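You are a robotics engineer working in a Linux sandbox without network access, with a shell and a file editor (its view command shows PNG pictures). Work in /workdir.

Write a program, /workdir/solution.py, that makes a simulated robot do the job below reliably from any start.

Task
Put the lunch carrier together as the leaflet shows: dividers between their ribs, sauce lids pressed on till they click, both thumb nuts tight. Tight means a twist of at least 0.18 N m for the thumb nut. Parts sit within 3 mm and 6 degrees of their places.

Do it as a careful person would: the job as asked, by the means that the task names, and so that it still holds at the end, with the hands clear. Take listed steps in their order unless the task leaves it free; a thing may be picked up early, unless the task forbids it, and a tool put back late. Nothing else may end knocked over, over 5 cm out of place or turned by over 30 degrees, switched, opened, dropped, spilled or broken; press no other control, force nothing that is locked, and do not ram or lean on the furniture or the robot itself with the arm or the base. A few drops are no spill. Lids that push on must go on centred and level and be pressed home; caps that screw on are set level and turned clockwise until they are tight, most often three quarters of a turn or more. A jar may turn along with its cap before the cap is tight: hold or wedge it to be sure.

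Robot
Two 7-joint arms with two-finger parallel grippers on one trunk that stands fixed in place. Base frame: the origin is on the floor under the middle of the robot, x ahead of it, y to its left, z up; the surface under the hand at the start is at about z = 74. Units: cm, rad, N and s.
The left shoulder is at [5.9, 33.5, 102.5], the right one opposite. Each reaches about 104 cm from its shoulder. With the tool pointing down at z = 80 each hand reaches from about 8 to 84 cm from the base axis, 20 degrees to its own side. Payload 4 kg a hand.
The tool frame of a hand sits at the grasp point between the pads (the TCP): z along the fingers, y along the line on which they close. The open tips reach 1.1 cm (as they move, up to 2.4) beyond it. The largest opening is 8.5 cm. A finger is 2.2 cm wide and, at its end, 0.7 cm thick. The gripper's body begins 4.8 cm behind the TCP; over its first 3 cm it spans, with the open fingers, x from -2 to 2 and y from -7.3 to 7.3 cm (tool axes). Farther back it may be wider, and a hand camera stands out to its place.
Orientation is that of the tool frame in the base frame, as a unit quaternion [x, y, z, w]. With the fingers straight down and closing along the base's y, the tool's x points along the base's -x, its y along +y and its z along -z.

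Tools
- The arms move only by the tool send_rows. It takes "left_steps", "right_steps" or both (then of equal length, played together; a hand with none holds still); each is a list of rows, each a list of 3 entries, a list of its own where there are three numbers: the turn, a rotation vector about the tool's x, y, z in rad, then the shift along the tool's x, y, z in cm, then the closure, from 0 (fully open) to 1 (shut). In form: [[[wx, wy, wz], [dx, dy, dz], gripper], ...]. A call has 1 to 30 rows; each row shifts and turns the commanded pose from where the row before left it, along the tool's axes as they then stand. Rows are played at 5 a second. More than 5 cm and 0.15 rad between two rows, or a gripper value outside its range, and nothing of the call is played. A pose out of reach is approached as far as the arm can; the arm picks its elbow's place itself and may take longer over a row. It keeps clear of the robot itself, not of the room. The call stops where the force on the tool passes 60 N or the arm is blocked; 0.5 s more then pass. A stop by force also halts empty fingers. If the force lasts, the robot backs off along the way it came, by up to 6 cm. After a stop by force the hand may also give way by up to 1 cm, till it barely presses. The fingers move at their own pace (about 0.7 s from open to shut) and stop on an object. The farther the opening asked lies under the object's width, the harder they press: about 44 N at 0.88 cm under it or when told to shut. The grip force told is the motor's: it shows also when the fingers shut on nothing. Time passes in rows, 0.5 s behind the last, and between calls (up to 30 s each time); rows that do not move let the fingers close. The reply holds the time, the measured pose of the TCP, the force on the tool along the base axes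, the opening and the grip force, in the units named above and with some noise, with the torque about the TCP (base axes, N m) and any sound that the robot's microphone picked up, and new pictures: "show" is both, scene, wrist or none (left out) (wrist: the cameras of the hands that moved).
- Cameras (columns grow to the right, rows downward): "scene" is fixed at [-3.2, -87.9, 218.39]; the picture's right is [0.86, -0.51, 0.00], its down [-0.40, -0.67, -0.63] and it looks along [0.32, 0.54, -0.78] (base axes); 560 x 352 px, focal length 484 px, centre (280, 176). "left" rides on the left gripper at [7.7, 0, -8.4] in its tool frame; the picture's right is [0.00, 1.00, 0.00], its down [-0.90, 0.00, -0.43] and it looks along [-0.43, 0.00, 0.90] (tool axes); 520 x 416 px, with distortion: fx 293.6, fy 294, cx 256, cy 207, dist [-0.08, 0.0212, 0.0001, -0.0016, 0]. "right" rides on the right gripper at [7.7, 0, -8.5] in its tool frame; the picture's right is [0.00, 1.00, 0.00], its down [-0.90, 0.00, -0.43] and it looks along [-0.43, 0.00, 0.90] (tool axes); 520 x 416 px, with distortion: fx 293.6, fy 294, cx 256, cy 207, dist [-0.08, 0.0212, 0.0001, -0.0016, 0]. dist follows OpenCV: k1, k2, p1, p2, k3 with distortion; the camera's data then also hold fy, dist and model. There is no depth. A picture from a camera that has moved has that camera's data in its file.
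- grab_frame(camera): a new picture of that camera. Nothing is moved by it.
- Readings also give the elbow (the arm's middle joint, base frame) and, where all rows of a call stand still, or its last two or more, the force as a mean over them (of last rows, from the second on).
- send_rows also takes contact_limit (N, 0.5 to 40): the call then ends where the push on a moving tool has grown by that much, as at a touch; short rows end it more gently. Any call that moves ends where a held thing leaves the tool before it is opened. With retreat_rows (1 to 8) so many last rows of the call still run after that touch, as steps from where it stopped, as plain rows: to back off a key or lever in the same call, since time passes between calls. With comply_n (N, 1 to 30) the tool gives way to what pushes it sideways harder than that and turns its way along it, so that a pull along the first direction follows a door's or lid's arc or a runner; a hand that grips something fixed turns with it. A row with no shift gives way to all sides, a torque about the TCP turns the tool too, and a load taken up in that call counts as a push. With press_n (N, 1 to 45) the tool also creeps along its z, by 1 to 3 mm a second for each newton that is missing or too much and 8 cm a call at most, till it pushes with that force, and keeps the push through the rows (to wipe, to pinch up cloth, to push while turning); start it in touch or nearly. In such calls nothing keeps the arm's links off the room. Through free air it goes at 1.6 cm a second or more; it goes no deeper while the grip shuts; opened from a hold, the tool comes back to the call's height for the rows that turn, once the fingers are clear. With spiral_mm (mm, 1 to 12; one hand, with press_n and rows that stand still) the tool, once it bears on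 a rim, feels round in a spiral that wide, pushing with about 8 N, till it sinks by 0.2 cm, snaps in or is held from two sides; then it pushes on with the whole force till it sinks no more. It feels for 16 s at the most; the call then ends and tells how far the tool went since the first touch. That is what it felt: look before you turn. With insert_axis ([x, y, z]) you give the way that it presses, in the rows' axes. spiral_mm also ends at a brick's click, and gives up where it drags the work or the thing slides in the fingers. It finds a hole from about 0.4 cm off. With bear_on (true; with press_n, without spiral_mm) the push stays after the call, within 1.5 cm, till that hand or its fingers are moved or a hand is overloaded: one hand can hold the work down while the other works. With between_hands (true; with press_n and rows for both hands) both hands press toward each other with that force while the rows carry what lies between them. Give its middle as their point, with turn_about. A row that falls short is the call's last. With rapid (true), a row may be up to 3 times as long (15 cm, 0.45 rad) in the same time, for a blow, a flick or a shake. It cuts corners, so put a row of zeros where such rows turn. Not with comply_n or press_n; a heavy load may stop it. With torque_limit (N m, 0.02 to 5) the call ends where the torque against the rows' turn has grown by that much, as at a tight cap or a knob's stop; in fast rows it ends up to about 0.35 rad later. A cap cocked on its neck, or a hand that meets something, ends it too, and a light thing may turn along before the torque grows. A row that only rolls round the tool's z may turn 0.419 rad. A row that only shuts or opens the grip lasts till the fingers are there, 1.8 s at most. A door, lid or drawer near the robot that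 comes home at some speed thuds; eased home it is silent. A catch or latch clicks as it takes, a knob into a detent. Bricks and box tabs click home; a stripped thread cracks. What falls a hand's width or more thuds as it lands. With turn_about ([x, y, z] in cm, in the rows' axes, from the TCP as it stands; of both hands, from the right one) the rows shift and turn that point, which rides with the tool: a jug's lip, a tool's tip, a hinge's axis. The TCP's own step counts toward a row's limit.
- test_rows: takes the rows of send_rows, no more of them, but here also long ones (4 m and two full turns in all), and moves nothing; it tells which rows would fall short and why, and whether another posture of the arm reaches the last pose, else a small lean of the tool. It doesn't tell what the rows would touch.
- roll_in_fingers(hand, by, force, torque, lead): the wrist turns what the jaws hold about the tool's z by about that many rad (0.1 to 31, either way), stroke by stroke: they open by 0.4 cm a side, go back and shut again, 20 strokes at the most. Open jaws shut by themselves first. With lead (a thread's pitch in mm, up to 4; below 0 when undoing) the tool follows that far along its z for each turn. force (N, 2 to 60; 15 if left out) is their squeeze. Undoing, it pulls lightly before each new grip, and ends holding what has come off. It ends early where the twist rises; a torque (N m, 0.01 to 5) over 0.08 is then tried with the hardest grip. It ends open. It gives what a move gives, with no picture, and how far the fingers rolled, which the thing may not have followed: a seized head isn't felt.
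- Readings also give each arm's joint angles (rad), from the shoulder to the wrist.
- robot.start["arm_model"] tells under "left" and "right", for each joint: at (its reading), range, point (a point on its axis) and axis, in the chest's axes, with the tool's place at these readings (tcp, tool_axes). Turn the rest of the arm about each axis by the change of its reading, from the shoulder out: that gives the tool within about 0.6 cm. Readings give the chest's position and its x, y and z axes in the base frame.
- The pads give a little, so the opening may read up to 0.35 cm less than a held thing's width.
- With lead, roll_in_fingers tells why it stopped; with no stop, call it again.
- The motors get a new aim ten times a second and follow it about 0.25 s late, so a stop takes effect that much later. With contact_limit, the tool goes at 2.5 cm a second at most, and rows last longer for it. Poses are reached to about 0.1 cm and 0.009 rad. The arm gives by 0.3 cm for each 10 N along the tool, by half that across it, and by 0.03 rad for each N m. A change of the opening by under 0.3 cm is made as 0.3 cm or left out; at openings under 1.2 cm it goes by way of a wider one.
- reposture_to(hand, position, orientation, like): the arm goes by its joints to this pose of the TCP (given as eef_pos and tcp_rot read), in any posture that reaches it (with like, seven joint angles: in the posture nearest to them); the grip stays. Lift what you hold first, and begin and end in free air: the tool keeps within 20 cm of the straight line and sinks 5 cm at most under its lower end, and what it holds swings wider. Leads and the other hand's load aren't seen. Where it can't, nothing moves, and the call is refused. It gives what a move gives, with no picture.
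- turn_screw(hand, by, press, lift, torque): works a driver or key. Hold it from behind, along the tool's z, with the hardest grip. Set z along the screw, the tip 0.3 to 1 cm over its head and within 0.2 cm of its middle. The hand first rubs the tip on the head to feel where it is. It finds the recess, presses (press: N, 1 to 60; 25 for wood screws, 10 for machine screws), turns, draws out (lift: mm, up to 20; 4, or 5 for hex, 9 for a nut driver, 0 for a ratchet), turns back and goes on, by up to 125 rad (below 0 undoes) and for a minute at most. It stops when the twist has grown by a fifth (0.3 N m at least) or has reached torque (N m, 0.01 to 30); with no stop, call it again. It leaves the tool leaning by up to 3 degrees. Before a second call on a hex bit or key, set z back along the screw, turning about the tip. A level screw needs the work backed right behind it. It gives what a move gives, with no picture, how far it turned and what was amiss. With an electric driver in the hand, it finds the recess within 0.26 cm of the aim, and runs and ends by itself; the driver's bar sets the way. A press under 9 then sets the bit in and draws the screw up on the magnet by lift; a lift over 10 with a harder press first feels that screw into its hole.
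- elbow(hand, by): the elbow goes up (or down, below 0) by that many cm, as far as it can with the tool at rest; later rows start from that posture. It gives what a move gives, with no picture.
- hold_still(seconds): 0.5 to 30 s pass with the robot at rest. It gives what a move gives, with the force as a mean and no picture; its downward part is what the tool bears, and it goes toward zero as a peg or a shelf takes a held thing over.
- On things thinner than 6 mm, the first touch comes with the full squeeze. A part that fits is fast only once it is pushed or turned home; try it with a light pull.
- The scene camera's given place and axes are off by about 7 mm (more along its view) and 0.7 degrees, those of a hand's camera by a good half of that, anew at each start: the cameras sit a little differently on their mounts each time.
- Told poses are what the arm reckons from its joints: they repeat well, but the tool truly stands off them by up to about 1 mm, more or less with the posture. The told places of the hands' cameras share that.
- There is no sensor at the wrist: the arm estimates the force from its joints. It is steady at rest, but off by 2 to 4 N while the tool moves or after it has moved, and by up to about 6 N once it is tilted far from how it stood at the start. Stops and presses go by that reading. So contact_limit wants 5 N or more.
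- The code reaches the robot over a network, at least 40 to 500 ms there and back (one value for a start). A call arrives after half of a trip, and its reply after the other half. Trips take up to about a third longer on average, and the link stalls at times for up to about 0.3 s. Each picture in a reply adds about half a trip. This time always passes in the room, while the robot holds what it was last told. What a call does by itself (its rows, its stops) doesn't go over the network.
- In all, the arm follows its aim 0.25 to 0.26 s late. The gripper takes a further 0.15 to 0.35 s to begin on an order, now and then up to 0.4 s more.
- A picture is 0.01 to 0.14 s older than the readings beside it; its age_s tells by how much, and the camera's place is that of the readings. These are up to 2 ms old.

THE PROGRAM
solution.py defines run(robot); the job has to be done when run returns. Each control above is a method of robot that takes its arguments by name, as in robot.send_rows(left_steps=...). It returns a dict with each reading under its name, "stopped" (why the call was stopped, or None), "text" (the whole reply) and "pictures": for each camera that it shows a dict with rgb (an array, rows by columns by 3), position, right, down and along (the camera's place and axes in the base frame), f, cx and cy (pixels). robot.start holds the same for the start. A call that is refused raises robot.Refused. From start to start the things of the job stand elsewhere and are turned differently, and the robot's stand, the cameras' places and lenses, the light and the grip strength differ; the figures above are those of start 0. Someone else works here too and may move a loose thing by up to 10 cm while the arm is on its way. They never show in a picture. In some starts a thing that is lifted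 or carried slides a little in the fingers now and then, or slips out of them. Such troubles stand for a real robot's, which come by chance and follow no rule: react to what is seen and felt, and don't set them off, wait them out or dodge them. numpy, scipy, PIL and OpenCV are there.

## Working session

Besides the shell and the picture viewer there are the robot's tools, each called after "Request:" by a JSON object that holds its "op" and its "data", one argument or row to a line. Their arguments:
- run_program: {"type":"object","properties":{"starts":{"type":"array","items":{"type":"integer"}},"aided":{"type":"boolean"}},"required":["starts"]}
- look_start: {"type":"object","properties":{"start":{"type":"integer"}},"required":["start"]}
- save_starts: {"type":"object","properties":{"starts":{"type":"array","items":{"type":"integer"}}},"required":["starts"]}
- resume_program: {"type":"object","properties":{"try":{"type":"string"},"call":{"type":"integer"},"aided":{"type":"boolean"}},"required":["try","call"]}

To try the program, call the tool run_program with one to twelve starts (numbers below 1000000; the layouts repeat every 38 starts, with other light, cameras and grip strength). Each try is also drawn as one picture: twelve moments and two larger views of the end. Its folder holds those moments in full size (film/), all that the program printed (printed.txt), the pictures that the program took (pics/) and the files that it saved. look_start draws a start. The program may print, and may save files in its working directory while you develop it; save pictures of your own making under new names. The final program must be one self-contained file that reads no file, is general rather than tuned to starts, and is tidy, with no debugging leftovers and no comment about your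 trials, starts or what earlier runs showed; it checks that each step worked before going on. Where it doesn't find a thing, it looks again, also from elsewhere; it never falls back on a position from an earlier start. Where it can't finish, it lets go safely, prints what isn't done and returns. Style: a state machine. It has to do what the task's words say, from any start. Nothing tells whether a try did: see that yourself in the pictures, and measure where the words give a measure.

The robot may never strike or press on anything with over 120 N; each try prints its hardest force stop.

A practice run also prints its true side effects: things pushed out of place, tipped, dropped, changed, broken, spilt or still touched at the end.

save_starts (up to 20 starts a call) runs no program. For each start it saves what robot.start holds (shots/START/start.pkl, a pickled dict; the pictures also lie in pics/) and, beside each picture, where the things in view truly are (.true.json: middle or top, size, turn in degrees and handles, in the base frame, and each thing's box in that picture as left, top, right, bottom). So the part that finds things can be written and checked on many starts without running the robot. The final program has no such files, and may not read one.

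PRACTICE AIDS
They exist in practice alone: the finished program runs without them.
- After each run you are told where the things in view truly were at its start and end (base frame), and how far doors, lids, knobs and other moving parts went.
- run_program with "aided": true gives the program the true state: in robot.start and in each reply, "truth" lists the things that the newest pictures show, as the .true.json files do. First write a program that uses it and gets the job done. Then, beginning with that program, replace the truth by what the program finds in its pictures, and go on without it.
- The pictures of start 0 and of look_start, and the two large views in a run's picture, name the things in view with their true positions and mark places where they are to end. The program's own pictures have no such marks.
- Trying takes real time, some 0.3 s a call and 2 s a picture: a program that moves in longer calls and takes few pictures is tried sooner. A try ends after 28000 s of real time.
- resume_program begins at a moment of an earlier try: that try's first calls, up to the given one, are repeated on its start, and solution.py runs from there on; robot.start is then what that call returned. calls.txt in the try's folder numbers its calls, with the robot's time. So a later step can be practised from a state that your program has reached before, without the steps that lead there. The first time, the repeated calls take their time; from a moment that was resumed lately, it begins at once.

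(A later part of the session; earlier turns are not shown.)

```bash
cd /workdir && sed -n 301,560p src/h_job.py; cat harness.py build.py; ls src exp runs
```

```text
    def carry(self):
        """Brings the held part right over its seat."""
        task, scene = self.task, self.scene
        arm, part = task.arm, task.part
        end = best_end(arm, scene.obstacles(part), part.kind, task.seats, inv(task.held), task.grip.release, arm.tool, -0.1)
        if end is None:
            task.misses = PATIENCE
            raise Setback("it cannot be seated as it is held")
        _, task.seat, task.turn = end
        base, entry = task.seat.base, task.seat.entry
        if base is None:
            floor = TABLE + (2.2 if part.kind == "frame" else 4)
            arm.move(*way(arm, scene.obstacles(part), arm.tool, task.tool_at(entry + 0.8), task.load, floor), pace=3)
            self.look_holding(task)
            return self.lower
        target = vantage(scene, arm, base, task.tool_at(entry + 0.8), task)
        arm.move(*low_way(scene, arm, part, target, task.load))
        views = [self.look_holding(task)]
        if not self.fit_base(base, views, 0.8, part):
            views += self.look_round(arm, self.frame.T[:3, 3], 5, target[2, 3] + 3, task)
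            if not (scene.locate_carrier(views, part) and self.fit_base(base, views, 0.8, part)):
                raise Setback("the carrier is not to be seen")
            return self.carry
        arm.move(*way(arm, scene.obstacles(part), arm.tool, task.tool_at(entry + 0.8), task.load, TABLE), pace=2.5)
        views.append(self.look_holding(task))
        if not self.fit_base(base, views, 0.3, part):
            raise Setback("the carrier has moved")
        return self.lower

    def lower(self):
        """Feels the held part down onto its seat."""
        task = self.task
        arm, seat = task.arm, task.seat
        if seat.base is None:
            arm.feel(task.tool_at(-0.8), 6)
            log("  set down", task.height(), arm.force)  #dbg
            return self.release
        if arm.settle(task.tool_at(seat.entry + 0.3)):
            log("  settled", (arm.tool - task.tool_at(0))[:3, 3], rotvec(arm.tool @ inv(task.tool_at(0))) / DEG, arm.force)  #dbg
            if seat.swing:
                return self.screw
            if arm.feel(task.tool_at(max(seat.entry - 1.0, 0.3)), 6, 0.4):
                arm.feel(task.tool_at(0 if seat.loose else -0.3), 7, 0.6)
        log("  seated", (arm.tool - task.tool_at(0))[:3, 3], arm.force)  #dbg
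        if task.height() > (0.7 if task.part.kind == "cap" else 0.28):
            raise Setback("it does not go in")
        return self.release

    def screw(self):
        """Sets the nut on its rod and runs it down to just above the bar, which one nut alone would tip."""
        task = self.task
        arm = task.arm
        arm.feel(task.tool_at(0.1), 5, 0.3)
        log("  on rod", task.height(), arm.force)  #dbg
        if not 0.2 < task.height() < task.seat.entry - 0.35:
            raise Setback("it does not go on")
        strokes = round(FREE_THREAD / PITCH * math.pi / SWING)
        rows = arm.roll(SWING, 0.25)
        for stroke in range(strokes, 0, -1):
            rows += arm.regrip(task.grip.release, -2 * SWING, PITCH * SWING / math.pi) + arm.roll(SWING * min(stroke, 2), 0.25)
        if not arm.send(rows):
            raise Setback("it jams")
        log("  run down", strokes, task.height(), arm.force)  #dbg
        return self.release

    def steady(self):
        """One hand takes hold of a nut, and the other holds the carrier by the other nut."""
        scene, grip = self.scene, GRIPS["nut"]
        nuts = sorted(scene.of("nut"), key=lambda nut: -nut.T[1, 3])
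        (helper, other), (arm, nut) = list(zip(self.arms, nuts))[::-1 if self.tightened % 2 else 1]
        self.task, self.turning, arm.heard, grasp = None, arm, "", next(grip.grasps())[0]
        end = best_end(arm, scene.obstacles(nut), "nut", [Seat(None, nut.T, 4, swing=SWING)], grasp, grip.release, arm.tool)
        if end is None:
            raise Setback("the nut cannot be reached")
        grasp = end[2] @ grasp
        arm.asked = FULL_GAP
        views = []
        for tool in (vantage(scene, arm, self.frame, raised(nut.T @ grasp, 6)), raised(nut.T @ grasp, 6)):
            self.travel(arm, tool)
            views.append(arm.look())
        if not self.fit_base(self.frame, views, 0.6):
            scene.locate_carrier(views)
            raise Setback("the carrier has moved")
        for each in nuts:
            x = math.copysign(ROD_X, apply(inv(self.frame.T), each.T[:3, 3])[0])
            each.T[:2, 3] = apply(self.frame.T, (x, 0, ROD_TOP - 1))[:2]
        sweep = [nut.T @ level(z=z, yaw=angle * SWING) @ grasp for z in (0, 3, 6) for angle in (-1, -0.5, 0, 0.5, 1)]
        hold = brace(helper, [(scene.obstacles(other), 5), (Obstacles([], scene.back).with_hand(sweep, grip.release), 1)], other)
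        helper.asked = grip.opening
        helper.move(*way(helper, scene.obstacles(), helper.tool, raised(hold, 4), None, TABLE + 7.5))
        for hand, tool in ((helper, hold), (arm, nut.T @ grasp)):
            hand.asked = grip.opening
            hand.move(raised(tool, 2.5), pace=2)
            if not hand.feel(tool, 8) and np.linalg.norm((hand.tool - tool)[:3, 3]) > 0.35:
                raise Setback("the fingers met something")
        for hand in (helper, arm):
            hand.grip(0.0)
            log("  on nut", hand.name, hand.gap, hand.force)  #dbg
            if abs(hand.gap - grip.width) > 0.35:
                raise Setback("the fingers did not close on the nut")
        return self.tighten

    def tighten(self):
        """Turns the nut stroke by stroke till it resists, and then on in small steps till the twist is enough."""
        arm, opening, wound, resists = self.turning, GRIPS["nut"].release, 0.0, False
        for _ in range(16):
            arm.asked = opening
            arm.send(arm.rest() + arm.roll(-SWING - wound - 0.1, 0.33) + arm.roll(0.1, 0.1) + arm.rest(2))
            start, idle = arm.tool, arm.torque[2]
            arm.grip(0.0)
            if resists:
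                for step in (0.1, 0.06, 0.06, 0.06, 0.06, 0.08, 0.1, 0.1):
                    arm.send(arm.roll(step, step) + arm.rest(2))
                    log("  twist", arm.torque[2] - idle, arm.heard)  #dbg
                    if arm.torque[2] - idle > TIGHT:
                        self.free_hands()
                        self.tightened, self.setbacks = self.tightened + 1, 0
                        return self.choose
            resists = not resists and not arm.send(arm.roll(2 * SWING, 0.1), torque_limit=TIGHT + 0.05)
            wound = rotvec(inv(start) @ arm.tool)[2] - SWING
            log("  stroke", (wound + SWING) / DEG, idle, arm.torque, arm.force, arm.gap, arm.heard, resists)  #dbg
        raise Setback("the nut does not come tight")

    def release(self):
        """Lets go and draws the fingers off."""
        task = self.task
        arm, part = task.arm, task.part
        part.T = arm.tool @ task.held
        arm.grip(task.grip.release)
        arm.move(arm.drawn_in(part.T @ level(z=5.5) @ inv(task.held)), pace=2)
        task.held = None
        if task.seat.loose or task.seat.swing:
            part.T = task.seats[0].goal
        return self.press if part.kind == "cap" and task.seat.base else self.check

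    def press(self):
        """Presses a part home with the shut fingers."""
        arm, part = self.task.arm, self.task.part
        top = apply(self.task.seats[0].goal, UP * (part.shape.box[1, 2] + tip_reach(0)))
        tool = tool_pose(top, arm.attitude(arm.tool)[1])
        if not arm.reaches(raised(tool, 3)):
            tool = pose(top, arm.tool[:3, :3])
        arm.asked = 0.0
        arm.move(raised(tool, 3.5), pace=2)
        arm.settle(raised(tool, 1.2), 0.08)
        arm.feel(raised(tool, -0.5), 6)
        log("  touch", (arm.tool - tool)[:3, 3], arm.force)  #dbg
        for force in (14, 22, 32):
            arm.send(arm.rest(6), press_n=force)
            log("  press", force, (arm.tool - tool)[:3, 3], arm.force, arm.heard)  #dbg
            if "snap" in arm.heard:
                break
        self.back_out(arm, 5)
        part.T = self.task.seats[0].goal
        return self.check

    def check(self):
        """Looks whether the part sits where it belongs."""
        task, scene = self.task, self.scene
        arm, part, seat = task.arm, task.part, task.seats[0]
        if scene.obstacles().clearance(arm.tool, FULL_GAP) > 0.3:
            arm.grip(FULL_GAP)
        views = [arm.look()]
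        part.built = seat.base is not None
        target = vantage(scene, arm, part, arm.tool)
        self.travel(arm, target)
        arm.grip(FULL_GAP)
        views.append(arm.look())
        part.built = False
        fit = scene.refit(part, views, 0.6, (0.5, 0.5, 0.05, 0.1))
        if fit.support() < (SEEN if part.kind == "nut" else FOUND):
            part.lost = True
            raise Setback("it is not where it was put")
        if seat.base and seat.base.kind == "frame" and not self.fit_base(seat.base, views, 0.3):
            raise Setback("the rods are not to be seen")
        if self.sits(part, seat):
            self.accept(part, seat)
        elif seat.base:
            raise Setback("it does not sit in its place")
        return self.choose

    def recover(self):
        """After a setback: tries again with the part still held, or else frees the hand and looks for it."""
        task = self.task
        if self.site is None:
            return self.survey
        if task is None:
            self.free_hands()
            return self.choose
        arm, part = task.arm, task.part
        arm.send(arm.rest(3))
        if task.held is not None and arm.holding:
            task.misses += 1
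            lift = task.seat.entry + 1.5 - task.height() if task.seat and task.seat.base else 1.5
            self.back_out(arm, min(max(lift, 1.5), 16) if apart(part.T, self.frame.T) < 9 else 1.5)
            if task.misses > 3 and task.seats[0].base:
                task.seats, task.seat, task.misses = self.spare_seats(part, arm)[:4], None, 0
            return self.carry
        if task.held is not None:
            part.T, part.lost, task.held = arm.tool @ task.held, True, None
        elif arm.asked < task.grip.release:
            arm.grip(task.grip.opening)
        self.back_out(arm, 5)
        return self.search

    def search(self):
        """Looks all round where the part last was, and then farther afield."""
        scene, part, seat = self.scene, self.task.part, self.task.seats[0]
        last = part.T
        part.lost = True
        for shift in ((0, 0), (0, 15), (0, -15), (12, 0), (-12, 0)):
            part.T = moved(last, (*shift, 0))
            arm = min(self.arms, key=lambda arm: np.linalg.norm(part.T[:2, 3] - arm.shoulder[:2]))
            arm.asked = FULL_GAP
            views = self.look_round(arm, part.T[:3, 3], 3, TABLE + 24)
            if views and shift == (0, 0) and apart(last, seat.goal) < 3:
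                fit = polish(views, part.shape, seat.goal, scene.near(last, part))
                log("  at seat?", desc(fit.T), fit.support())  #dbg
                if fit.support() > (SEEN if part.kind == "nut" else FOUND):
                    part.T, part.lost = fit.T, False
                    if self.sits(part, seat):
                        self.accept(part, seat)
                    return self.choose
            if views and scene.locate(part, views, 14, True):
                scene.review(views, part)
                if self.frame.built and apart(last, self.frame.T) < 20 and not self.fit_base(self.frame, views, 0.8):
                    scene.locate_carrier(views)
                return self.choose
        part.T = last
        print(f"The {part} is not to be found.")
        return self.give_up

    def park(self):
        for arm in self.arms:
            obstacles = self.scene.obstacles()
            arm.move(*way(arm, obstacles, arm.tool, arm.parking, None, TABLE + 7.5))

    def finish(self):
        self.park()
        print("The lunch carrier is put together.")

    def give_up(self):
        """Sets down what is held, clears the hands and tells what is left."""
        left = [f"{colour} {kind}" if colour else kind for kind, colour in LEAFLET[len(self.done):]]
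        print("Not done:", ", ".join(left))
        task = self.task
        if task and task.held is not None and task.arm.holding:
            task.arm.feel(raised(task.arm.tool, -25))
            task.arm.grip(task.grip.release)
            self.back_out(task.arm, 6)
        self.park()


def run(robot):
    job = Job(robot)
    job.run(job.survey)


# ================= dev harness
import pickle as _pk, os as _os, time as _tm, traceback as _tb
np.set_printoptions(precision=2, suppress=True, linewidth=200)
DEV = {}
_S = dict(calls=0, views=[], log=None, shown=0, live=False, truths=[])
KIND = {'lunch carrier frame': 'frame', 'enamel pot': 'pot', 'steel pot lid': 'lid', 'pot divider': 'divider', 'sauce cup': 'cup', 'sauce lid': 'cap', 'handle bar': 'bar', 'thumb nut': 'nut'}
def kind_of(n):
    for k, v in KIND.items():
        if n.endswith(k): return v
def true_parts(T):
    return [(kind_of(t['name']), level(t['centre'][0], t['centre'][1], t['foot_top_z'][0], t['yaw'] * DEG), t['name']) for t in T if kind_of(t['name'])]
def desc(T): return f'{T[0,3]:.2f},{T[1,3]:.2f},{T[2,3]:.2f} yaw {yaw_of(T)/DEG:.1f} tilt {tilt_of(T)/DEG:.1f}'
def log(*a):
    if not _S['live']:
        if DEV.get('echo'): print(*a)
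        return
    with open('log.txt', 'a') as f: print(f"[{_S['calls']}]", *[round(x, 2) if isinstance(x, float) else x for x in a], file=f)
def record(arm, view):
    view.call = _S['calls']
    if _S['live']:
        with open('views.pk', 'ab') as f: _pk.dump(dict(call=_S['calls'], hand=arm.name, tool=view.tool, gap=view.gap, mount=arm.camera.mount, truth=arm.reply.get('truth')), f)
def show(views, shape, T, others=(), tag=''):
    if _S['live']:
        with open('fits.pk', 'ab') as f:
            nm = {id(s): k for k, s in SHAPES.items()}
            _pk.dump(dict(call=_S['calls'], views=[(v.call, [(nm[id(s)], P) for s, P in v.load]) for v in views], kind=nm[id(shape)], T=T, others=[(nm[id(s)], P) for s, P in others], tag=tag), f)
class _P(_pk.Pickler):
    def persistent_id(s, o):
        if isinstance(o, _Robot): return 'robot'
        if isinstance(o, Shape): return 'S' + [k for k, v in SHAPES.items() if v is o][0]
        if isinstance(o, type) and o.__name__ in globals() and globals()[o.__name__] is o and o.__module__ == __name__: return 'C' + o.__name__
        if isinstance(o, dict) and 'pictures' in o: return 'reply'
        if isinstance(o, View): return 'none'
class _U(_pk.Unpickler):
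    def persistent_load(s, i):
        if i == 'none': return None
        return s.robot if i == 'robot' else s.robot.start if i == 'reply' else SHAPES[i[1:]] if i[0] == 'S' else globals()[i[1:]]
def checkpoint(job, tag, **extra):
    if _S['live']:
        with open(f"ck_{_S['calls']}.pk", 'wb') as f: _P(f).dump((job, extra))
        log('CHECKPOINT', tag)
def restore(robot, path):
    u = _U(open(path, 'rb')); u.robot = robot
    job, extra = u.load()
    _S['calls'] = int(path.split('_')[-1][:-3])
    return job, extra
class _Robot:
    def __init__(s, r): s._r = r; s.start = r.start; s.Refused = r.Refused
    def __getattr__(s, n):
        f = getattr(s._r, n)
        def call(*a, **k):
            r = f(*a, **k); _S['calls'] += 1
            h = k.get('hand') or ('left' if 'left_steps' in k else 'right')
            if r.get('stopped') and 'as much as was asked' not in r['stopped']: log('   STOP', n, r['stopped'])
            with open('moves.txt', 'a') as o: print(f"[{_S['calls']}]", n, h, len(k.get(h + '_steps', [])), {x: y for x, y in k.items() if 'steps' not in x and x != 'hand'}, r[h + '_eef_pos'], 'F', r[h + '_wrist_force'], 'T', r[h + '_ft_torque'], 'gap', r[h + '_finger_gap'], r[h + '_grasp_force'], r.get('stopped') or '', '|', ' '.join(l for l in r['text'].splitlines() if not l.startswith(('left', 'right', 'chest', 'time_s', 'stop', 'truth'))), file=o)
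            for key in r:
                if not (key.startswith(('left', 'right', 'chest', 'stops so far')) or key in ('stopped', 'text', 'time_s', 'pictures', 'truth')) and not key.startswith('stopped'): log('   KEY', key[:200], str(r[key])[:200])
            return r
        return call
_final_run = globals().get('run')
def run(robot):
    _S['live'] = True
    robot = _Robot(robot); t0 = _tm.time()
    try:
        if 'script' in DEV:
            g = dict(globals()); exec(open('/workdir/exp/' + DEV['script'] + '.py').read(), g); g['main'](robot)
        else: _final_run(robot)
    except Exception:
        log(_tb.format_exc()); print(_tb.format_exc()[-600:])
    log('END real', _tm.time() - t0, 'cpu', _tm.process_time())
"""build.py            -> lib.py (with #dbg lines, plus harness)
   build.py dev [k=v]  -> also solution.py = dev build
   build.py final      -> solution.py without #dbg lines and harness"""
import glob,sys,re
src=''.join(open(f).read() for f in sorted(glob.glob('/workdir/src/*.py')))
dev=src+open('/workdir/harness.py').read()
open('/workdir/lib.py','w').write(dev)
if 'dev' in sys.argv:
    extra=''.join(f'\nDEV[{a.split("=")[0]!r}]={a.split("=",1)[1]!r}' for a in sys.argv if '=' in a)
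    open('/workdir/solution.py','w').write(dev+extra+'\n')
if 'final' in sys.argv:
    open('/workdir/solution.py','w').write(''.join(l for l in src.splitlines(True) if not l.rstrip().endswith('#dbg')))
exp:
a.py
b.py
n.py
r.py
s.py
tq.py

runs:
002_start1
004_start0
005_start0
006_start0
007_start0
008_start38
008_start39
008_start40
009_start0
009_start10
010_start0
010_start10
010_start14
011_start14
012_start14
013_start11
013_start15
013_start18
013_start2
013_start20
013_start22
013_start26
013_start34
013_start35
013_start4
013_start6
013_start8
014_start1
014_start2
014_start35
015_start1
016_start3
016_start35
016_start5
016_start7
017_start7
018_start7
019_start7
020_start7
021_start7
022_start7
023_start7
024_start12
024_start13
024_start16
024_start17
024_start19
024_start21
024_start23
024_start24
024_start25
024_start27
024_start28
024_start9

src:
a_base.py
b_shapes.py
c_edges.py
d_fit.py
e_find.py
f_arm.py
g_plan.py
h_job.py
```

```bash
cd /workdir && for d in runs/024_*; do echo "== $d"; grep -E "SETBACK|END" $d/log.txt | cut -c1-120; done; cat lg.sh tr.py tr2.py; ls runs/024_start9 | grep -v ck_ 
```

```text
== runs/024_start12
[204] SETBACK it has moved in the fingers
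[633] END real 3425.14 cpu 100.27
== runs/024_start13
[351] SETBACK it is not where it was
[608] END real 3263.23 cpu 94.99
== runs/024_start16
[111] SETBACK it slipped out of the fingers
[384] SETBACK it slipped out of the fingers
[392] SETBACK there is no way to take the orange cap there
[401] SETBACK there is no way to take the orange cap there
[610] SETBACK the carrier has moved
[614] SETBACK the carrier has moved
[618] SETBACK the carrier has moved
[672] END real 3744.32 cpu 136.14
== runs/024_start17
[295] SETBACK it has been moved
[309] SETBACK there is no way to take the yellow cap there
[431] SETBACK it does not go in
[560] SETBACK the carrier has moved
[569] SETBACK the fingers met something
[577] SETBACK the carrier has moved
[588] SETBACK the fingers met something
[598] SETBACK the carrier has moved
[659] END real 4025.51 cpu 120.76
== runs/024_start19
[477] SETBACK it does not go on
[488] SETBACK it does not go on
[496] SETBACK it does not go on
[505] SETBACK it does not go on
[692] END real 3508.12 cpu 109.78
== runs/024_start21
[240] SETBACK it does not go in
[267] SETBACK it slipped out of the fingers
[434] SETBACK it slipped out of the fingers
[653] END real 3762.87 cpu 111.1
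== runs/024_start23
[598] SETBACK the carrier has moved
[602] SETBACK the carrier has moved
[674] END real 3896.8 cpu 125.43
== runs/024_start24
[504] SETBACK the carrier is not to be seen
[514] SETBACK it cannot be seated as it is held
[676] END real 4067.24 cpu 106.72
== runs/024_start25
[504] SETBACK it has moved in the fingers
[508] SETBACK it has moved in the fingers
[512] SETBACK it has moved in the fingers
[516] SETBACK it has moved in the fingers
[529] SETBACK it is not where it was put
[550] SETBACK it has moved in the fingers
[554] SETBACK it has moved in the fingers
[558] SETBACK it has moved in the fingers
[564] END real 2332.96 cpu 91.03
== runs/024_start27
[99] SETBACK it slipped out of the fingers
[193] SETBACK there is no way to take the divider there
[256] SETBACK it is not where it was put
[260] END real 969.23 cpu 61.54
== runs/024_start28
[345] SETBACK it has been moved
[600] END real 3466.31 cpu 101.56
== runs/024_start9
[78] SETBACK it is not where it was put
[246] SETBACK it has moved in the fingers
[252] SETBACK it has moved in the fingers
[258] SETBACK it has moved in the fingers
[264] SETBACK it has moved in the fingers
[423] SETBACK it is not where it was put
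[438] SETBACK it has been moved
[665] SETBACK the fingers did not close on the nut
[681] SETBACK the fingers did not close on the nut
[698] SETBACK the fingers did not close on the nut
[755] SETBACK the carrier has moved
[759] SETBACK the carrier has moved
[763] SETBACK the carrier has moved
[767] SETBACK the carrier has moved
[771] SETBACK the carrier has moved
[825] END real 4417.79 cpu 164.72
#!/bin/bash
# lg.sh RUN from to [regex-exclude]
awk -v a=${2:-0} -v b=${3:-99999} '{n=substr($1,2)+0; if(n>=a&&n<=b)print}' runs/$1*/log.txt | grep -vE "CHECKPOINT|     sup |STATE (fetch|grasp|release|choose|lower|carry|check)|mount${4:+|$4}" | cut -c1-${W:-170}
from fits import *
r=Run(sys.argv[1]); last=None
for c in sorted(r.bycall):
    if c<int(sys.argv[3]): continue
    t=[(x['centre'],x['yaw'],x['tilt']) for x in r.bycall[c]['truth'] or [] if sys.argv[2] in x['name']]
    if t and t!=last: last=t; print(c,*t)
from fits import *
import re
for d in sorted(glob.glob(f'runs/{sys.argv[1]}_start*')):
    r=Run(d[5:]); r.d=d; ev=[]
    for l in open(d+'/log.txt'):
        m=re.match(r'\[(\d+)\] (STATE (screw|tighten|finish)|  twist|  stroke|SETBACK)',l)
        if m: ev.append((int(m[1]), {'STATE screw':'SCREW','STATE tighten':'TIGHTEN','STATE finish':'END','SETBACK':'!'}.get(m[2]) or ('t'+l.split()[2] if 'twist' in l else 's%.0f'%float(l.split()[2]))))
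    if not any(e[1]=='SCREW' for e in ev): continue
    c0=min(c for c,e in ev if e=='SCREW'); last=None
    for m in rd(d+'/views.pk'):
        if m['call']<c0-4: continue
        t=[(*x['centre'][:2],x['yaw']) for x in m['truth'] or [] if 'frame' in x['name']]
        if t and (last is None or np.hypot(t[0][0]-last[0],t[0][1]-last[1])>.25 or abs(t[0][2]-last[2])>1): last=t[0]; ev.append((m['call'],'(%.1f,%.1f,%d)'%last))
    print(d[9:],' '.join(e for c,e in sorted(ev,key=lambda e:e[0]) if c>=c0-4))
calls.txt
film
film.png
fits.pk
log.txt
moves.txt
pics
printed.txt
solution.py
views.pk
```

```bash
cd /workdir && W=190 ./lg.sh 024_start9 60 100; echo ....; W=190 ./lg.sh 024_start9 232 290; echo ....;  W=190 ./lg.sh 024_start9 400 460
```

```text
[63]   last look [-0.   -0.   -0.01] 0.43 76
[65]   at grasp [-0.02 -0.06 -0.07] gap 0.65 37.2
[67]   held orange cup [-0.01 -0.04  0.03] [ 0.15 -0.96 -0.  ] 0.65
[69]   held orange cup [ 0.01  0.04 -0.03] [-0.15  0.96  0.  ] 0.65
[71]   set down 0.86 [-0.1  1.6  0.4]
[78]   refit orange cup 60.71,-12.13,74.61 yaw 0.1 tilt 3.2 moved [-0.35 -0.13 -0.24] sup 0.25 179 [0.03 0.05 0.05]
[78] SETBACK it is not where it was put
[78] STATE recover orange cup 212.1
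[80] STATE search orange cup 215.5
[87]   at seat? 60.52,-12.17,74.32 yaw -0.1 tilt 13.4 0.5
[87]   rel [-0.47  0.13  0.28] tilt 13.39 yaw 0.0
[87] ==  frame left 4.83 6.60,0.00,18.28 yaw 90.0 tilt 0.0 to 54.00,-1.00,74.00 yaw -45.0 tilt 0.0
[91]   refit frame 65.54,-1.95,73.99 yaw 88.4 tilt 0.0 moved [ 0.09 -0.02  0.08] sup 0.55 198 [0.02 0.04 0.07]
[93]   refit frame 65.54,-1.94,73.99 yaw 88.4 tilt 0.0 moved [-0.  0. -0.] sup 0.57 408 [0.02 0.02 0.04]
[100]   last look [-0.01 -0.   -0.01] 0.6 203
....
[234]   refit divider 62.13,-34.99,74.65 yaw 89.8 tilt 0.5 moved [-0.01 -0.03 -0.07] sup 0.65 79 [0.06 0.06 0.15]
[236]   refit divider 62.14,-35.00,74.61 yaw 89.9 tilt 0.2 moved [ 0.01 -0.01 -0.04] sup 0.63 158 [0.03 0.04 0.05]
[238]   last look [-0.    0.01  0.01] 0.53 65
[240]   at grasp [-0.01  0.01  0.06] gap 0.27 33.2
[242]      ends [0.25 1.85] [ True  True]
[242]   held divider [0. 0. 0.] [0. 0. 0.] 0.27
[244]      ends [1.25 2.85] [ True  True]
[244]   held divider [ 0.    0.   -0.16] [0. 0. 0.] 0.27
[244]   refit white pot 53.98,-1.13,80.21 yaw 133.9 tilt 0.2 moved [-0.15 -0.01 -0.06] sup 0.53 197 [0.03 0.03 0.05]
[246]      ends [152.25   3.85] [False  True]
[246] SETBACK it has moved in the fingers
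[246] STATE recover divider 556.5
[250]      ends [0.25 2.85] [ True  True]
[250]   held divider [0.04 0.   0.  ] [0. 0. 0.] 0.27
[250]   refit white pot 53.98,-1.12,80.20 yaw 134.0 tilt 0.1 moved [ 0.    0.01 -0.  ] sup 0.53 196 [0.03 0.03 0.05]
[252]      ends [151.25   4.85] [False  True]
[252] SETBACK it has moved in the fingers
[252] STATE recover divider 567.9
[256]      ends [0.25 2.85] [ True  True]
[256]   held divider [0. 0. 0.] [0. 0. 0.] 0.27
[256]   refit white pot 54.01,-1.15,80.21 yaw 134.0 tilt 0.1 moved [ 0.02 -0.04  0.01] sup 0.51 196 [0.03 0.03 0.05]
[258]      ends [152.25   3.85] [False  True]
[258] SETBACK it has moved in the fingers
[258] STATE recover divider 579.3
[262]      ends [1.25 2.85] [ True  True]
[262]   held divider [-0.04  0.    0.  ] [0. 0. 0.] 0.27
[262]   refit white pot 53.99,-1.15,80.20 yaw 134.0 tilt 0.1 moved [-0.02  0.   -0.01] sup 0.53 198 [0.03 0.03 0.05]
[264]      ends [153.25   3.85] [False  True]
[264] SETBACK it has moved in the fingers
[264] STATE recover divider 590.7
[268]      ends [2.25 2.85] [ True  True]
[268]   held divider [-0.08  0.    0.08] [0. 0. 0.] 0.27
[270]   set down 0.63 [-0.1  0.2  1.1]
[277]   refit divider 59.02,-20.94,74.67 yaw 135.0 tilt 0.5 moved [-0.09  0.06  0.04] sup 0.61 148 [0.02 0.03 0.04]
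[277]   rel [ 0.   -0.06  0.67] tilt 0.48 yaw 0.05
[277] ==  divider right 3.83 1.50,-0.00,3.87 yaw 180.0 tilt 0.0 to 53.99,-1.15,80.50 yaw 134.0 tilt 0.0
[279]   refit divider 59.02,-20.97,74.65 yaw 135.1 tilt 0.6 moved [-0.   -0.04 -0.03] sup 0.62 79 [0.04 0.07 0.15]
[281]   refit divider 59.03,-20.96,74.65 yaw 135.1 tilt 0.4 moved [ 0.01  0.01 -0.  ] sup 0.63 158 [0.03 0.03 0.05]
[283]   last look [0.02 0.03 0.  ] 0.63 65
[285]   at grasp [ 0.    0.01 -0.01] gap 0.27 32.5
[287]      ends [0.1  2.06] [ True  True]
[287]   held divider [0. 0. 0.] [0. 0. 0.] 0.27
[289]      ends [0.1  1.06] [ True  True]
[289]   held divider [0. 0. 0.] [0. 0. 0.] 0.27
[289]   refit white pot 53.98,-1.15,80.20 yaw 133.9 tilt 0.1 moved [-0.01  0.   -0.  ] sup 0.54 198 [0.03 0.03 0.05]
....
[404]   last look [-0.01 -0.01  0.04] 0.38 77
[406]   at grasp [-0.15  0.22 -0.07] gap 0.81 37.7
[408]   held orange cup [-0.03 -0.01 -0.06] [ 0.44 -0.13 -0.11] 0.81
[410]   held orange cup [0.03 0.01 0.06] [-0.44  0.13  0.11] 0.81
[410]   refit red pot 53.76,-0.69,85.98 yaw 135.7 tilt 0.1 moved [-0.31  0.33  0.  ] sup 0.51 180 [0.02 0.03 0.03]
[412]   held orange cup [0. 0. 0.] [0. 0. 0.] 0.81
[412]   refit red pot 53.75,-0.69,85.97 yaw 135.6 tilt 0.1 moved [-0.01  0.   -0.01] sup 0.46 305 [0.01 0.01 0.01]
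[414]   settled [-0.01 -0.    0.76] [0.22 0.17 0.13] [0.1 1.4 2. ]
[416]   seated [-0.01  0.01  0.03] [0.9 0.2 5.3]
[423]   refit orange cup 52.06,1.01,86.34 yaw 0.7 tilt 1.1 moved [0.02 0.   0.04] sup 0.42 175 [0.03 0.04 0.04]
[423] SETBACK it is not where it was put
[423] STATE recover orange cup 899.9
[425] STATE search orange cup 903.3
[432]   at seat? 52.21,0.98,86.25 yaw 138.6 tilt 0.2 0.53
[432]   rel [-0.13 -0.11 -0.02] tilt 0.23 yaw 0.0
[432] ==  yellow cap left 4.94 0.08,0.29,2.57 yaw 75.0 tilt 0.0 to 55.56,-2.31,88.52 yaw 135.7 tilt 0.0
[434]   refit yellow cap 50.42,17.23,74.77 yaw -0.1 tilt 2.9 moved [0.06 0.03 0.13] sup 0.48 80 [0.07 0.03 0.15]
[436]   refit yellow cap 50.43,17.24,74.74 yaw 0.1 tilt 1.5 moved [ 0.01  0.01 -0.03] sup 0.48 160 [0.03 0.03 0.05]
[438]   last look [-0.  0.  0.] 0.01 80
[438] SETBACK it has been moved
[438] STATE recover yellow cap 945.6
[440] STATE search yellow cap 949.0
[446]     candidates cap ['0.54 57.37,20.56,74.68 yaw -0.0 tilt 3.1']
[446]     candidates cap ['0.43 57.91,0.72,88.67 yaw -85.6 tilt 90.0', '0.36 59.69,0.37,88.64 yaw -97.6 tilt 93.4', '0.31 54.38,4.89,87.49 yaw -2.9 tilt 92.1']
[446]   located yellow cap 57.37,20.56,74.68 yaw -0.0 tilt 3.1 0.54
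[446]   refit frame 53.93,-0.76,73.96 yaw 135.6 tilt 0.0 moved [ 0.16 -0.05 -0.03] sup 0.41 268 [0.03 0.03 0.04]
[446]   rods [0.1300164662083779, 0.3494898478903186]
[446]   carrier 53.98,-0.66,74.00 yaw 135.8 tilt 0.2
[446] ==  yellow cap left 5.5 0.26,0.15,2.57 yaw 30.0 tilt 0.0 to 55.77,-2.26,88.52 yaw 135.7 tilt 0.0
[449]   refit yellow cap 57.38,20.57,74.87 yaw 0.1 tilt 3.0 moved [0.01 0.01 0.19] sup 0.58 80 [0.04 0.07 0.14]
[451]   refit yellow cap 57.36,20.57,74.85 yaw 0.3 tilt 2.7 moved [-0.02 -0.   -0.02] sup 0.56 160 [0.03 0.03 0.05]
[453]   last look [-0.04 -0.04 -0.04] 0.59 80
[455]   at grasp [ 0.03 -0.03 -0.03] gap 4.16 23.2
[457]   held yellow cap [0.03 0.01 0.09] [-0.13  0.36  0.  ] 4.16
[460]   held yellow cap [ 0.01 -0.01 -0.02] [ 0.5   0.22 -0.  ] 4.16
[460]   refit red pot 53.92,-0.67,85.98 yaw 135.6 tilt 0.1 moved [-0.04 -0.03  0.01] sup 0.63 192 [0.02 0.03 0.03]
[460]   refit yellow cup 55.68,-2.34,86.51 yaw 135.7 tilt 0.1 moved [-0.09 -0.08  0.08] sup 0.46 90 [0.03 0.04 0.09]
```

```bash
cd /workdir && cat fits.py; python tr2.py 024
```

```text
from dbg import *
import sys,glob,os,json
def rd(f):
    out=[]
    with open(f,'rb') as h:
        while True:
            try: out.append(pickle.load(h))
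            except EOFError: return out
class Run:
    def __init__(s,d):
        s.d=d=sorted(glob.glob(f'/workdir/runs/{d}*'),key=len)[0]; s.meta={}
        for m in rd(d+'/views.pk'): s.meta[(m['call'],m['hand'])]=m
        s.bycall={k[0]:m for k,m in s.meta.items()}
        s.fits=rd(d+'/fits.pk') if os.path.exists(d+'/fits.pk') else []
        s.files={}
        s.lens={h:json.load(open(f'/workdir/shots/0/pics/000_{h}.json')) for h in HANDS}
    def file(s,call,hand):
        m=s.meta[(call,hand)]
        if not s.files:
            for f in glob.glob(s.d+'/pics/*.json'):
                if 'scene' in f or 'true' in f: continue
                s.files[f[:-5]+'.png']=np.array(json.load(open(f))['position'])
        f=f'{s.d}/pics/{call:03d}_{hand}.png'
        want=(m['tool']@MOUNT)[:3,3]
        if f in s.files and np.linalg.norm(s.files[f]-want)<.4: return f
        c=[f for f in s.files if hand in f and np.linalg.norm(s.files[f]-want)<.3]
        return min(c,key=lambda f:abs(int(os.path.basename(f).split('_')[0])-call))
    def view(s,call,hand=None,camera=None):
        m=s.meta[(call,hand)] if hand else s.bycall[call]
        rgb=cv2.imread(s.file(call,m['hand']))[:,:,::-1].copy()
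        if camera is None:
            camera=Camera(dict(s.lens[m['hand']],rgb=rgb)); camera.mount=m['mount'].copy()
        v=View(camera,rgb,m['tool'],m['gap']); v.call=call; v.truth=m['truth']; v.hand=m['hand']; return v
    def unpack(s,f):
        vs=[]
        for c,load in f['views']:
            v=s.view(c); v.load=[(SHAPES[k],P) for k,P in load]; vs.append(v)
        return vs,SHAPES[f['kind']],f['T'],[(SHAPES[k],P) for k,P in f['others']]
if __name__=='__main__':
    r=Run(sys.argv[1]); ims=[];lab=[]; crop=int(os.environ.get('CROP',0))
    for a in sys.argv[2:]:
        call,_,kind=a.partition(':'); fs=[f for f in r.fits if f['call']==int(call) and kind in f['kind']]
        if not fs or kind=='raw':
            im=cv2.resize(r.view(int(call)).rgb[:,:,::-1],None,fx=1.5,fy=1.5,interpolation=cv2.INTER_CUBIC); ims.append(im); lab.append(a); continue
        for f in fs:
            vs,sh,T,o=r.unpack(f)
            for v in (vs if os.environ.get('ALL') else vs[-1:]):
                im=draw(v,[(sh,T)],3,crop or None,o); ims.append(im if crop else cv2.resize(im,None,fx=.5,fy=.5,interpolation=cv2.INTER_AREA)); lab.append(f"{v.call} {f['kind']}")
    montage(ims,'/workdir/v/m.png',int(os.environ.get('COLS',2)),1,lab)
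start12 SCREW (53.1,6.9,-45) SCREW TIGHTEN s72 t-0.03 t-0.12 t0.03 t0.01 t0.03 t-0.05 t-0.01 t-0.03 s36 s100 s100 s26 t0.03 t0.05 t0.05 t0.12 t0.09 t0.19 t0.18 t0.48 (52.9,6.9,-48) TIGHTEN s100 s65 t0.61 TIGHTEN s15 t0.14 t-0.05 t0.35 END
start13 (56.9,1.9,-45) SCREW SCREW (56.7,1.9,-47) TIGHTEN s100 s100 s100 s77 t0.44 (56.4,2.4,-51) TIGHTEN s100 s89 t0.86 TIGHTEN s9 t0.37 END
start16 (52.2,8.0,-45) SCREW SCREW TIGHTEN s100 s100 s100 s100 s48 t0.39 (51.5,9.9,-51) ! (51.5,10.5,-52) (51.4,11.0,-53) ! (51.3,11.4,-54) (51.3,11.7,-54) ! TIGHTEN s100 s100 s51 t0.31 TIGHTEN s46 t0.41 END
start17 SCREW (50.4,11.3,-49) SCREW (50.0,11.3,-52) TIGHTEN s100 s101 s97 t0.11 t0.32 ! ! ! ! ! TIGHTEN s100 s100 s100 s100 s84 t0.51 (50.0,11.4,-54) TIGHTEN s7 t0.23 t0.5 END
start19 SCREW ! (52.1,8.1,-44) SCREW ! SCREW ! SCREW ! SCREW (51.9,8.1,-46) SCREW TIGHTEN s100 s100 s100 s100 s100 s59 t0.08 t0.05 t0.38 TIGHTEN s100 s100 s5 t0.31 (52.0,8.1,-48) TIGHTEN s15 t-0.03 t-0.1 t0.12 t0.44 END
start21 (53.1,7.1,-45) SCREW SCREW (52.9,7.2,-47) TIGHTEN s100 s100 s100 s47 t0.27 t0.28 t0.2 t0.26 t0.08 t0.2 t0.14 t-0.11 s35 s1 t0.3 t0.39 TIGHTEN s100 s84 t0.36 (52.8,7.3,-49) TIGHTEN s3 t0.09 t0.16 t0.07 t0.04 t-0.05 t0.08 t0.0 t-0.05 s35 s1 t0.47 END
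start23 SCREW (53.8,2.1,134) SCREW TIGHTEN s100 s100 s100 s81 t0.33 (53.5,3.4,130) ! (53.4,3.7,129) ! TIGHTEN s100 s100 s44 t0.31 (53.4,3.8,127) TIGHTEN s12 t0.25 t0.29 t0.22 t0.16 t0.08 t0.05 t-0.04 t0.26 s35 s35 t0.25 t0.19 t0.16 t0.14 t0.13 t0.06 t-0.08 t0.31 END
start24 SCREW (56.5,10.2,-89) ! ! SCREW (56.4,10.4,-91) TIGHTEN s38 t-0.06 t-0.01 t-0.18 t-0.13 t-0.07 t0.0 t0.11 t0.06 s35 s100 s100 s9 t0.07 t0.29 t0.49 TIGHTEN s100 s100 s100 s100 s24 t0.09 t0.04 t0.07 t0.05 t0.35 (56.1,10.6,-93) TIGHTEN s20 t0.1 t0.15 t0.37 END
start25 (58.0,0.1,-45) SCREW (58.3,0.2,-44) ! ! ! ! ! ! ! !
start28 SCREW (52.2,8.0,134) SCREW (51.9,8.1,134) TIGHTEN s100 s100 s100 s42 t0.56 (51.8,8.4,131) TIGHTEN s100 s88 t0.35 TIGHTEN s1 t0.48 END
start9 SCREW (53.9,-0.8,-45) SCREW ! ! ! TIGHTEN s100 s100 s94 t-0.05 t0.19 t-0.07 t0.1 t0.16 t0.1 t0.24 t0.06 s35 s11 t-0.13 t-0.01 t0.04 t0.1 t0.02 t0.36 (53.3,0.4,-48) ! (53.1,0.8,-48) (52.8,1.5,-49) ! (52.4,2.2,-51) ! (52.2,2.5,-51) (52.1,2.9,-51) ! ! TIGHTEN s100 s100 s10 t0.03 t0.19 t0.51 TIGHTEN s25 t0.3 END
```

```bash
cd /workdir && export OMP_NUM_THREADS=1 && COLS=2 python fits.py 024_start9 244:raw 246:raw 291:raw 78:cup && cp v/m.png v/m1.png; COLS=2 python fits.py 024_start12 202:raw 204:raw; W=190 ./lg.sh 024_start12 196 222
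```

```text
[196]   last look [ 0.02 -0.01  0.  ] 0.74 48
[198]   at grasp [0.06 0.01 0.05] gap 0.29 33.8
[200]      ends [-0.74 -1.09] [ True  True]
[200]   held divider [0. 0. 0.] [0. 0. 0.] 0.29
[202]      ends [ 0.26 -1.09] [ True  True]
[202]   held divider [0. 0. 0.] [0. 0. 0.] 0.29
[202]   refit white pot 53.04,6.90,80.19 yaw 134.4 tilt 0.2 moved [ 0.02 -0.11 -0.03] sup 0.7 195 [0.03 0.03 0.04]
[204]      ends [122.26  -7.09] [False  True]
[204] SETBACK it has moved in the fingers
[204] STATE recover divider 395.7
[208]      ends [-0.74 -9.09] [ True  True]
[208]   held divider [-0.07  0.    0.45] [-0.  2.  0.] 0.29
[208]   refit white pot 53.04,6.89,80.19 yaw 134.4 tilt 0.1 moved [-0.   -0.02 -0.  ] sup 0.72 195 [0.03 0.03 0.04]
[210]      ends [120.78   1.77] [False  True]
[210]   held divider [0. 0. 0.] [0. 0. 0.] 0.29
[210]   refit white pot 53.05,6.92,80.22 yaw 134.2 tilt 0.2 moved [0.02 0.03 0.04] sup 0.61 311 [0.02 0.02 0.03]
[211]   settled [0.01 0.03 3.29] [ 0.09 -0.21  0.16] [-0.6 -1.4 -1.9]
[213]   seated [-0.04 -0.   -0.08] [-0.3 -0.6  2.7]
[220]   refit divider 52.91,7.07,80.53 yaw 134.8 tilt 0.9 moved [-0.12  0.15  0.09] sup 0.7 103 [0.08 0.05 0.12]
[220]   rel [ 0.   -0.01  0.01] tilt 0.89 yaw 0.53
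[220] ==  lid right 4.18 0.00,0.00,2.96 yaw -75.0 tilt 0.0 to 53.04,6.90,84.38 yaw 134.2 tilt 0.0
[222]   refit lid 72.29,-26.97,74.74 yaw 0.0 tilt 0.3 moved [0.05 0.04 0.06] sup 0.78 136 [0.03 0.02 0.07]
```

View /workdir/v/m1.png

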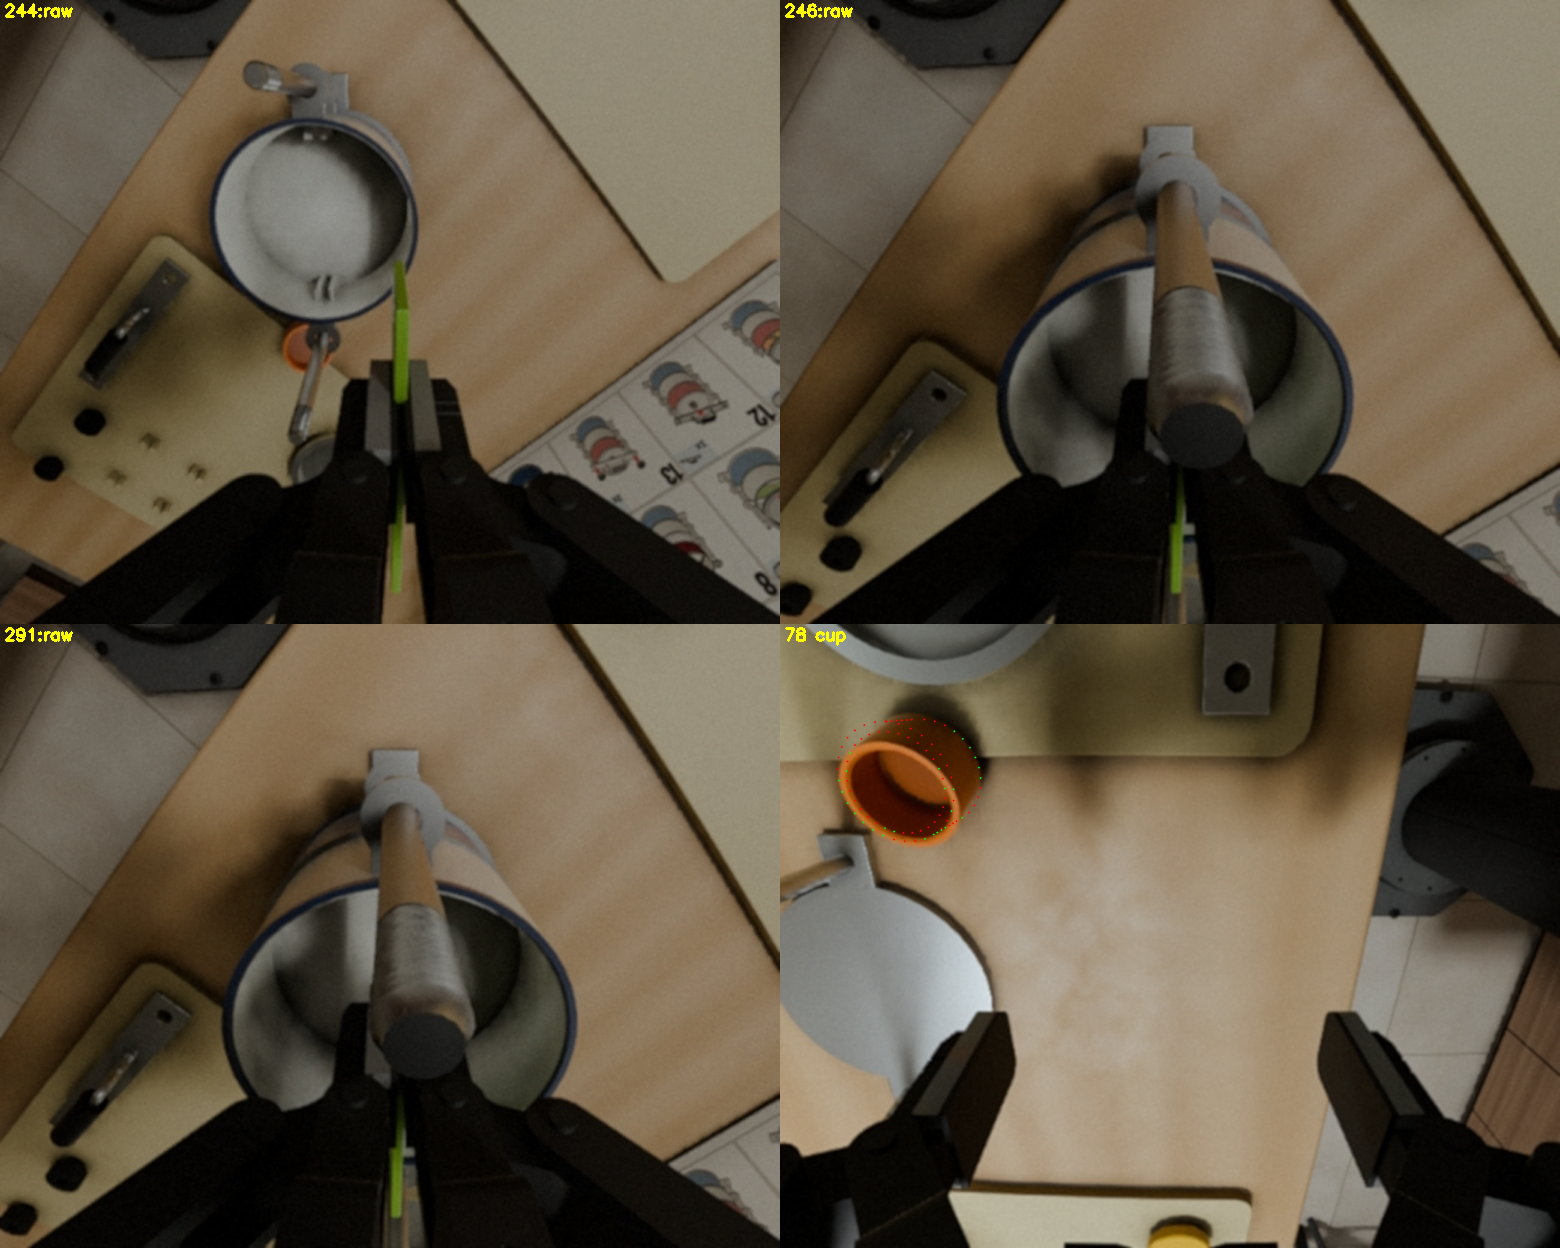

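```bash
cd /workdir && W=200 ./lg.sh 024_start24 462 530; grep -E "^\[(47[0-9]|48[0-9])\]" runs/024_start24/moves.txt | cut -c1-230; cat runs/024_start24/printed.txt | tail -30 | cut -c1-300
```

```text
[466]   settled [-0.01 -0.01  1.72] [ 0.22  0.08 -0.23] [ 1.4 -2.6 -1.2]
[466] STATE screw nut 956.4
[468]   on rod 0.65 [-0.5 -1.6  0.1]
[479]   run down 20 0.05 [ 1.6 -2.   0.3]
[486]   refit nut 56.75,3.64,92.24 yaw 134.6 tilt 0.8 moved [-0.18  0.3  -0.  ] sup 0.53 108 [0.05 0.04 0.04]
[486]   refit frame 52.16,8.30,74.03 yaw 134.6 tilt 0.2 moved [-0.17  0.24  0.01] sup 0.43 65 [0.19 0.17 0.07]
[486]   rel [ 0.01 -0.   -0.01] tilt 0.76 yaw 0.0
[486] ==  nut right 3.69 0.00,0.00,2.84 yaw -75.0 tilt 0.0 to 47.47,13.02,92.25 yaw 134.6 tilt 0.0
[488]   refit nut 52.79,-24.94,74.79 yaw 3.0 tilt 0.6 moved [-0.    0.03  0.11] sup 0.62 54 [0.08 0.05 0.2 ]
[490]   refit nut 52.76,-24.94,74.74 yaw 3.0 tilt 0.1 moved [-0.03  0.   -0.05] sup 0.67 108 [0.04 0.04 0.05]
[492]   last look [-0.01  0.01  0.05] 0.46 54
[494]   at grasp [ 0.06 -0.04  0.05] gap 2.39 31.2
[496]   held nut [0. 0. 0.] [0. 0. 0.] 2.39
[498]   held nut [-0.02 -0.01 -0.04] [-0.1  -0.44 -0.  ] 2.39
[498]   refit frame 53.04,7.49,74.04 yaw 133.8 tilt 0.1 moved [ 0.88 -0.81  0.01] sup 0.14 53 [0.14 0.11 0.15]
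[498]   rods [0.12409947217185106, 0.18949178036677036]
[500]   held nut [ 0.01 -0.01 -0.  ] [0.1  0.09 0.  ] 2.39
[502]   held nut [0.01 0.02 0.05] [0.   0.35 0.  ] 2.39
[504]   held nut [0. 0. 0.] [0. 0. 0.] 2.39
[504] SETBACK the carrier is not to be seen
[504] STATE recover nut 1111.7
[508]   held nut [-0.02 -0.01 -0.04] [-0.07 -0.39 -0.  ] 2.39
[508]   refit frame 53.00,7.53,74.04 yaw 133.2 tilt 0.1 moved [ 0.84 -0.77  0.01] sup 0.14 51 [0.14 0.11 0.15]
[508]   rods [0.14181437044297446, 0.1855574409813293]
[510]   held nut [ 0. -0. -0.] [0.01 0.06 0.  ] 2.39
[512]   held nut [0.02 0.01 0.05] [0.07 0.33 0.  ] 2.39
[514]   held nut [0. 0. 0.] [0. 0. 0.] 2.39
[514]   carrier 56.72,10.21,74.03 yaw 91.1 tilt 0.2
[514]   refit frame 56.69,10.29,73.96 yaw 90.5 tilt 0.0 moved [-0.03  0.08 -0.07] sup 0.6 351 [0.03 0.02 0.05]
[514] SETBACK it cannot be seated as it is held
[514] STATE recover nut 1137.7
[518]   held nut [0. 0. 0.] [0. 0. 0.] 2.39
[520]   set down 0.74 [-0.2 -0.7  1. ]
[527]   refit nut 58.05,-8.06,74.86 yaw -134.9 tilt 0.3 moved [ 0.02 -0.02  0.12] sup 0.51 108 [0.04 0.04 0.04]
[527]   rel [ 0.05 -0.06  0.86] tilt 0.33 yaw 0.0
[527] ==  nut left 5.0 0.00,0.00,2.84 yaw 165.0 tilt 0.0 to 56.62,16.89,92.18 yaw 90.5 tilt 0.0
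[470] send_rows right 30 {} [56.96, 3.4, 95.57] F [-0.2, -1.9, -0.3] T [0.3, -0.21, 0.05] gap 3.48 0.1  | 
[471] send_rows right 30 {} [56.96, 3.36, 95.65] F [1.9, -1.3, -0.5] T [0.19, 0.2, 0.15] gap 3.43 0.0  | 
[472] send_rows right 30 {} [56.92, 3.39, 95.55] F [1.4, -2.6, 0.2] T [0.45, 0.12, 0.0] gap 3.35 0.2  | 
[473] send_rows right 30 {} [56.9, 3.45, 95.48] F [0.6, -1.2, -0.8] T [0.22, 0.15, -0.12] gap 3.43 0.0  | 
[474] send_rows right 30 {} [56.97, 3.42, 95.39] F [0.9, -2.7, 0.2] T [0.37, 0.1, -0.06] gap 2.39 30.7  | 
[475] send_rows right 30 {} [56.91, 3.46, 95.28] F [-1.2, 1.1, -0.3] T [0.25, -0.09, -0.27] gap 2.44 30.7  | 
[476] send_rows right 30 {} [57.02, 3.29, 95.23] F [-0.1, -5.0, 1.1] T [0.43, -0.06, 0.03] gap 2.52 30.8  | 
[477] send_rows right 30 {} [56.96, 3.35, 95.18] F [1.9, -3.8, -0.4] T [0.39, 0.0, -0.05] gap 2.6 30.9  | 
[478] send_rows right 30 {} [56.94, 3.36, 95.14] F [1.5, -1.6, 1.8] T [0.21, 0.14, -0.06] gap 3.48 0.0  | 
[479] send_rows right 21 {} [56.99, 3.4, 95.1] F [1.6, -2.0, 0.3] T [0.31, 0.25, 0.03] gap 2.39 31.0  | 
[480] send_rows right 2 {} [56.99, 3.39, 95.11] F [1.5, -2.3, 0.6] T [0.24, 0.17, -0.04] gap 3.43 0.1  | 
[481] send_rows right 6 {} [56.94, 3.42, 100.58] F [-0.3, -1.3, 0.1] T [0.16, -0.13, -0.07] gap 3.43 0.0  | 
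[482] send_rows right 2 {} [56.94, 3.41, 100.58] F [-0.4, -1.3, 0.3] T [0.17, -0.14, -0.06] gap 8.48 0.0  | 
[483] send_rows right 1 {'show': 'wrist'} [56.94, 3.41, 100.57] F [-0.5, -1.4, 0.2] T [0.18, -0.16, -0.06] gap 8.48 0.0  | 
[484] send_rows right 7 {} [55.36, -6.49, 101.09] F [0.8, -0.7, -0.2] T [0.18, 0.08, -0.02] gap 8.48 0.0  | 
[485] send_rows right 2 {} [55.36, -6.47, 101.04] F [0.5, -1.1, 0.0] T [0.24, 0.05, -0.02] gap 8.48 0.0  | 
[486] send_rows right 1 {'show': 'wrist'} [55.36, -6.47, 101.06] F [0.4, -1.2, 0.0] T [0.24, 0.04, -0.03] gap 8.48 0.0  | 
[487] send_rows right 15 {} [62.19, -28.22, 88.1] F [1.9, -0.1, -0.3] T [0.02, 0.09, -0.01] gap 8.48 0.1  | 
[488] send_rows right 1 {'show': 'wrist'} [62.19, -28.21, 88.15] F [1.6, 0.0, -0.1] T [0.0, 0.03, -0.03] gap 8.48 0.1  | 
[489] send_rows right 7 {} [52.72, -24.84, 85.53] F [2.3, -0.9, -0.1] T [-0.05, 0.15, -0.05] gap 8.48 0.0  | 
Setback with the nut: the carrier is not to be seen
Setback with the nut: it cannot be seated as it is held
The lunch carrier is put together.
```

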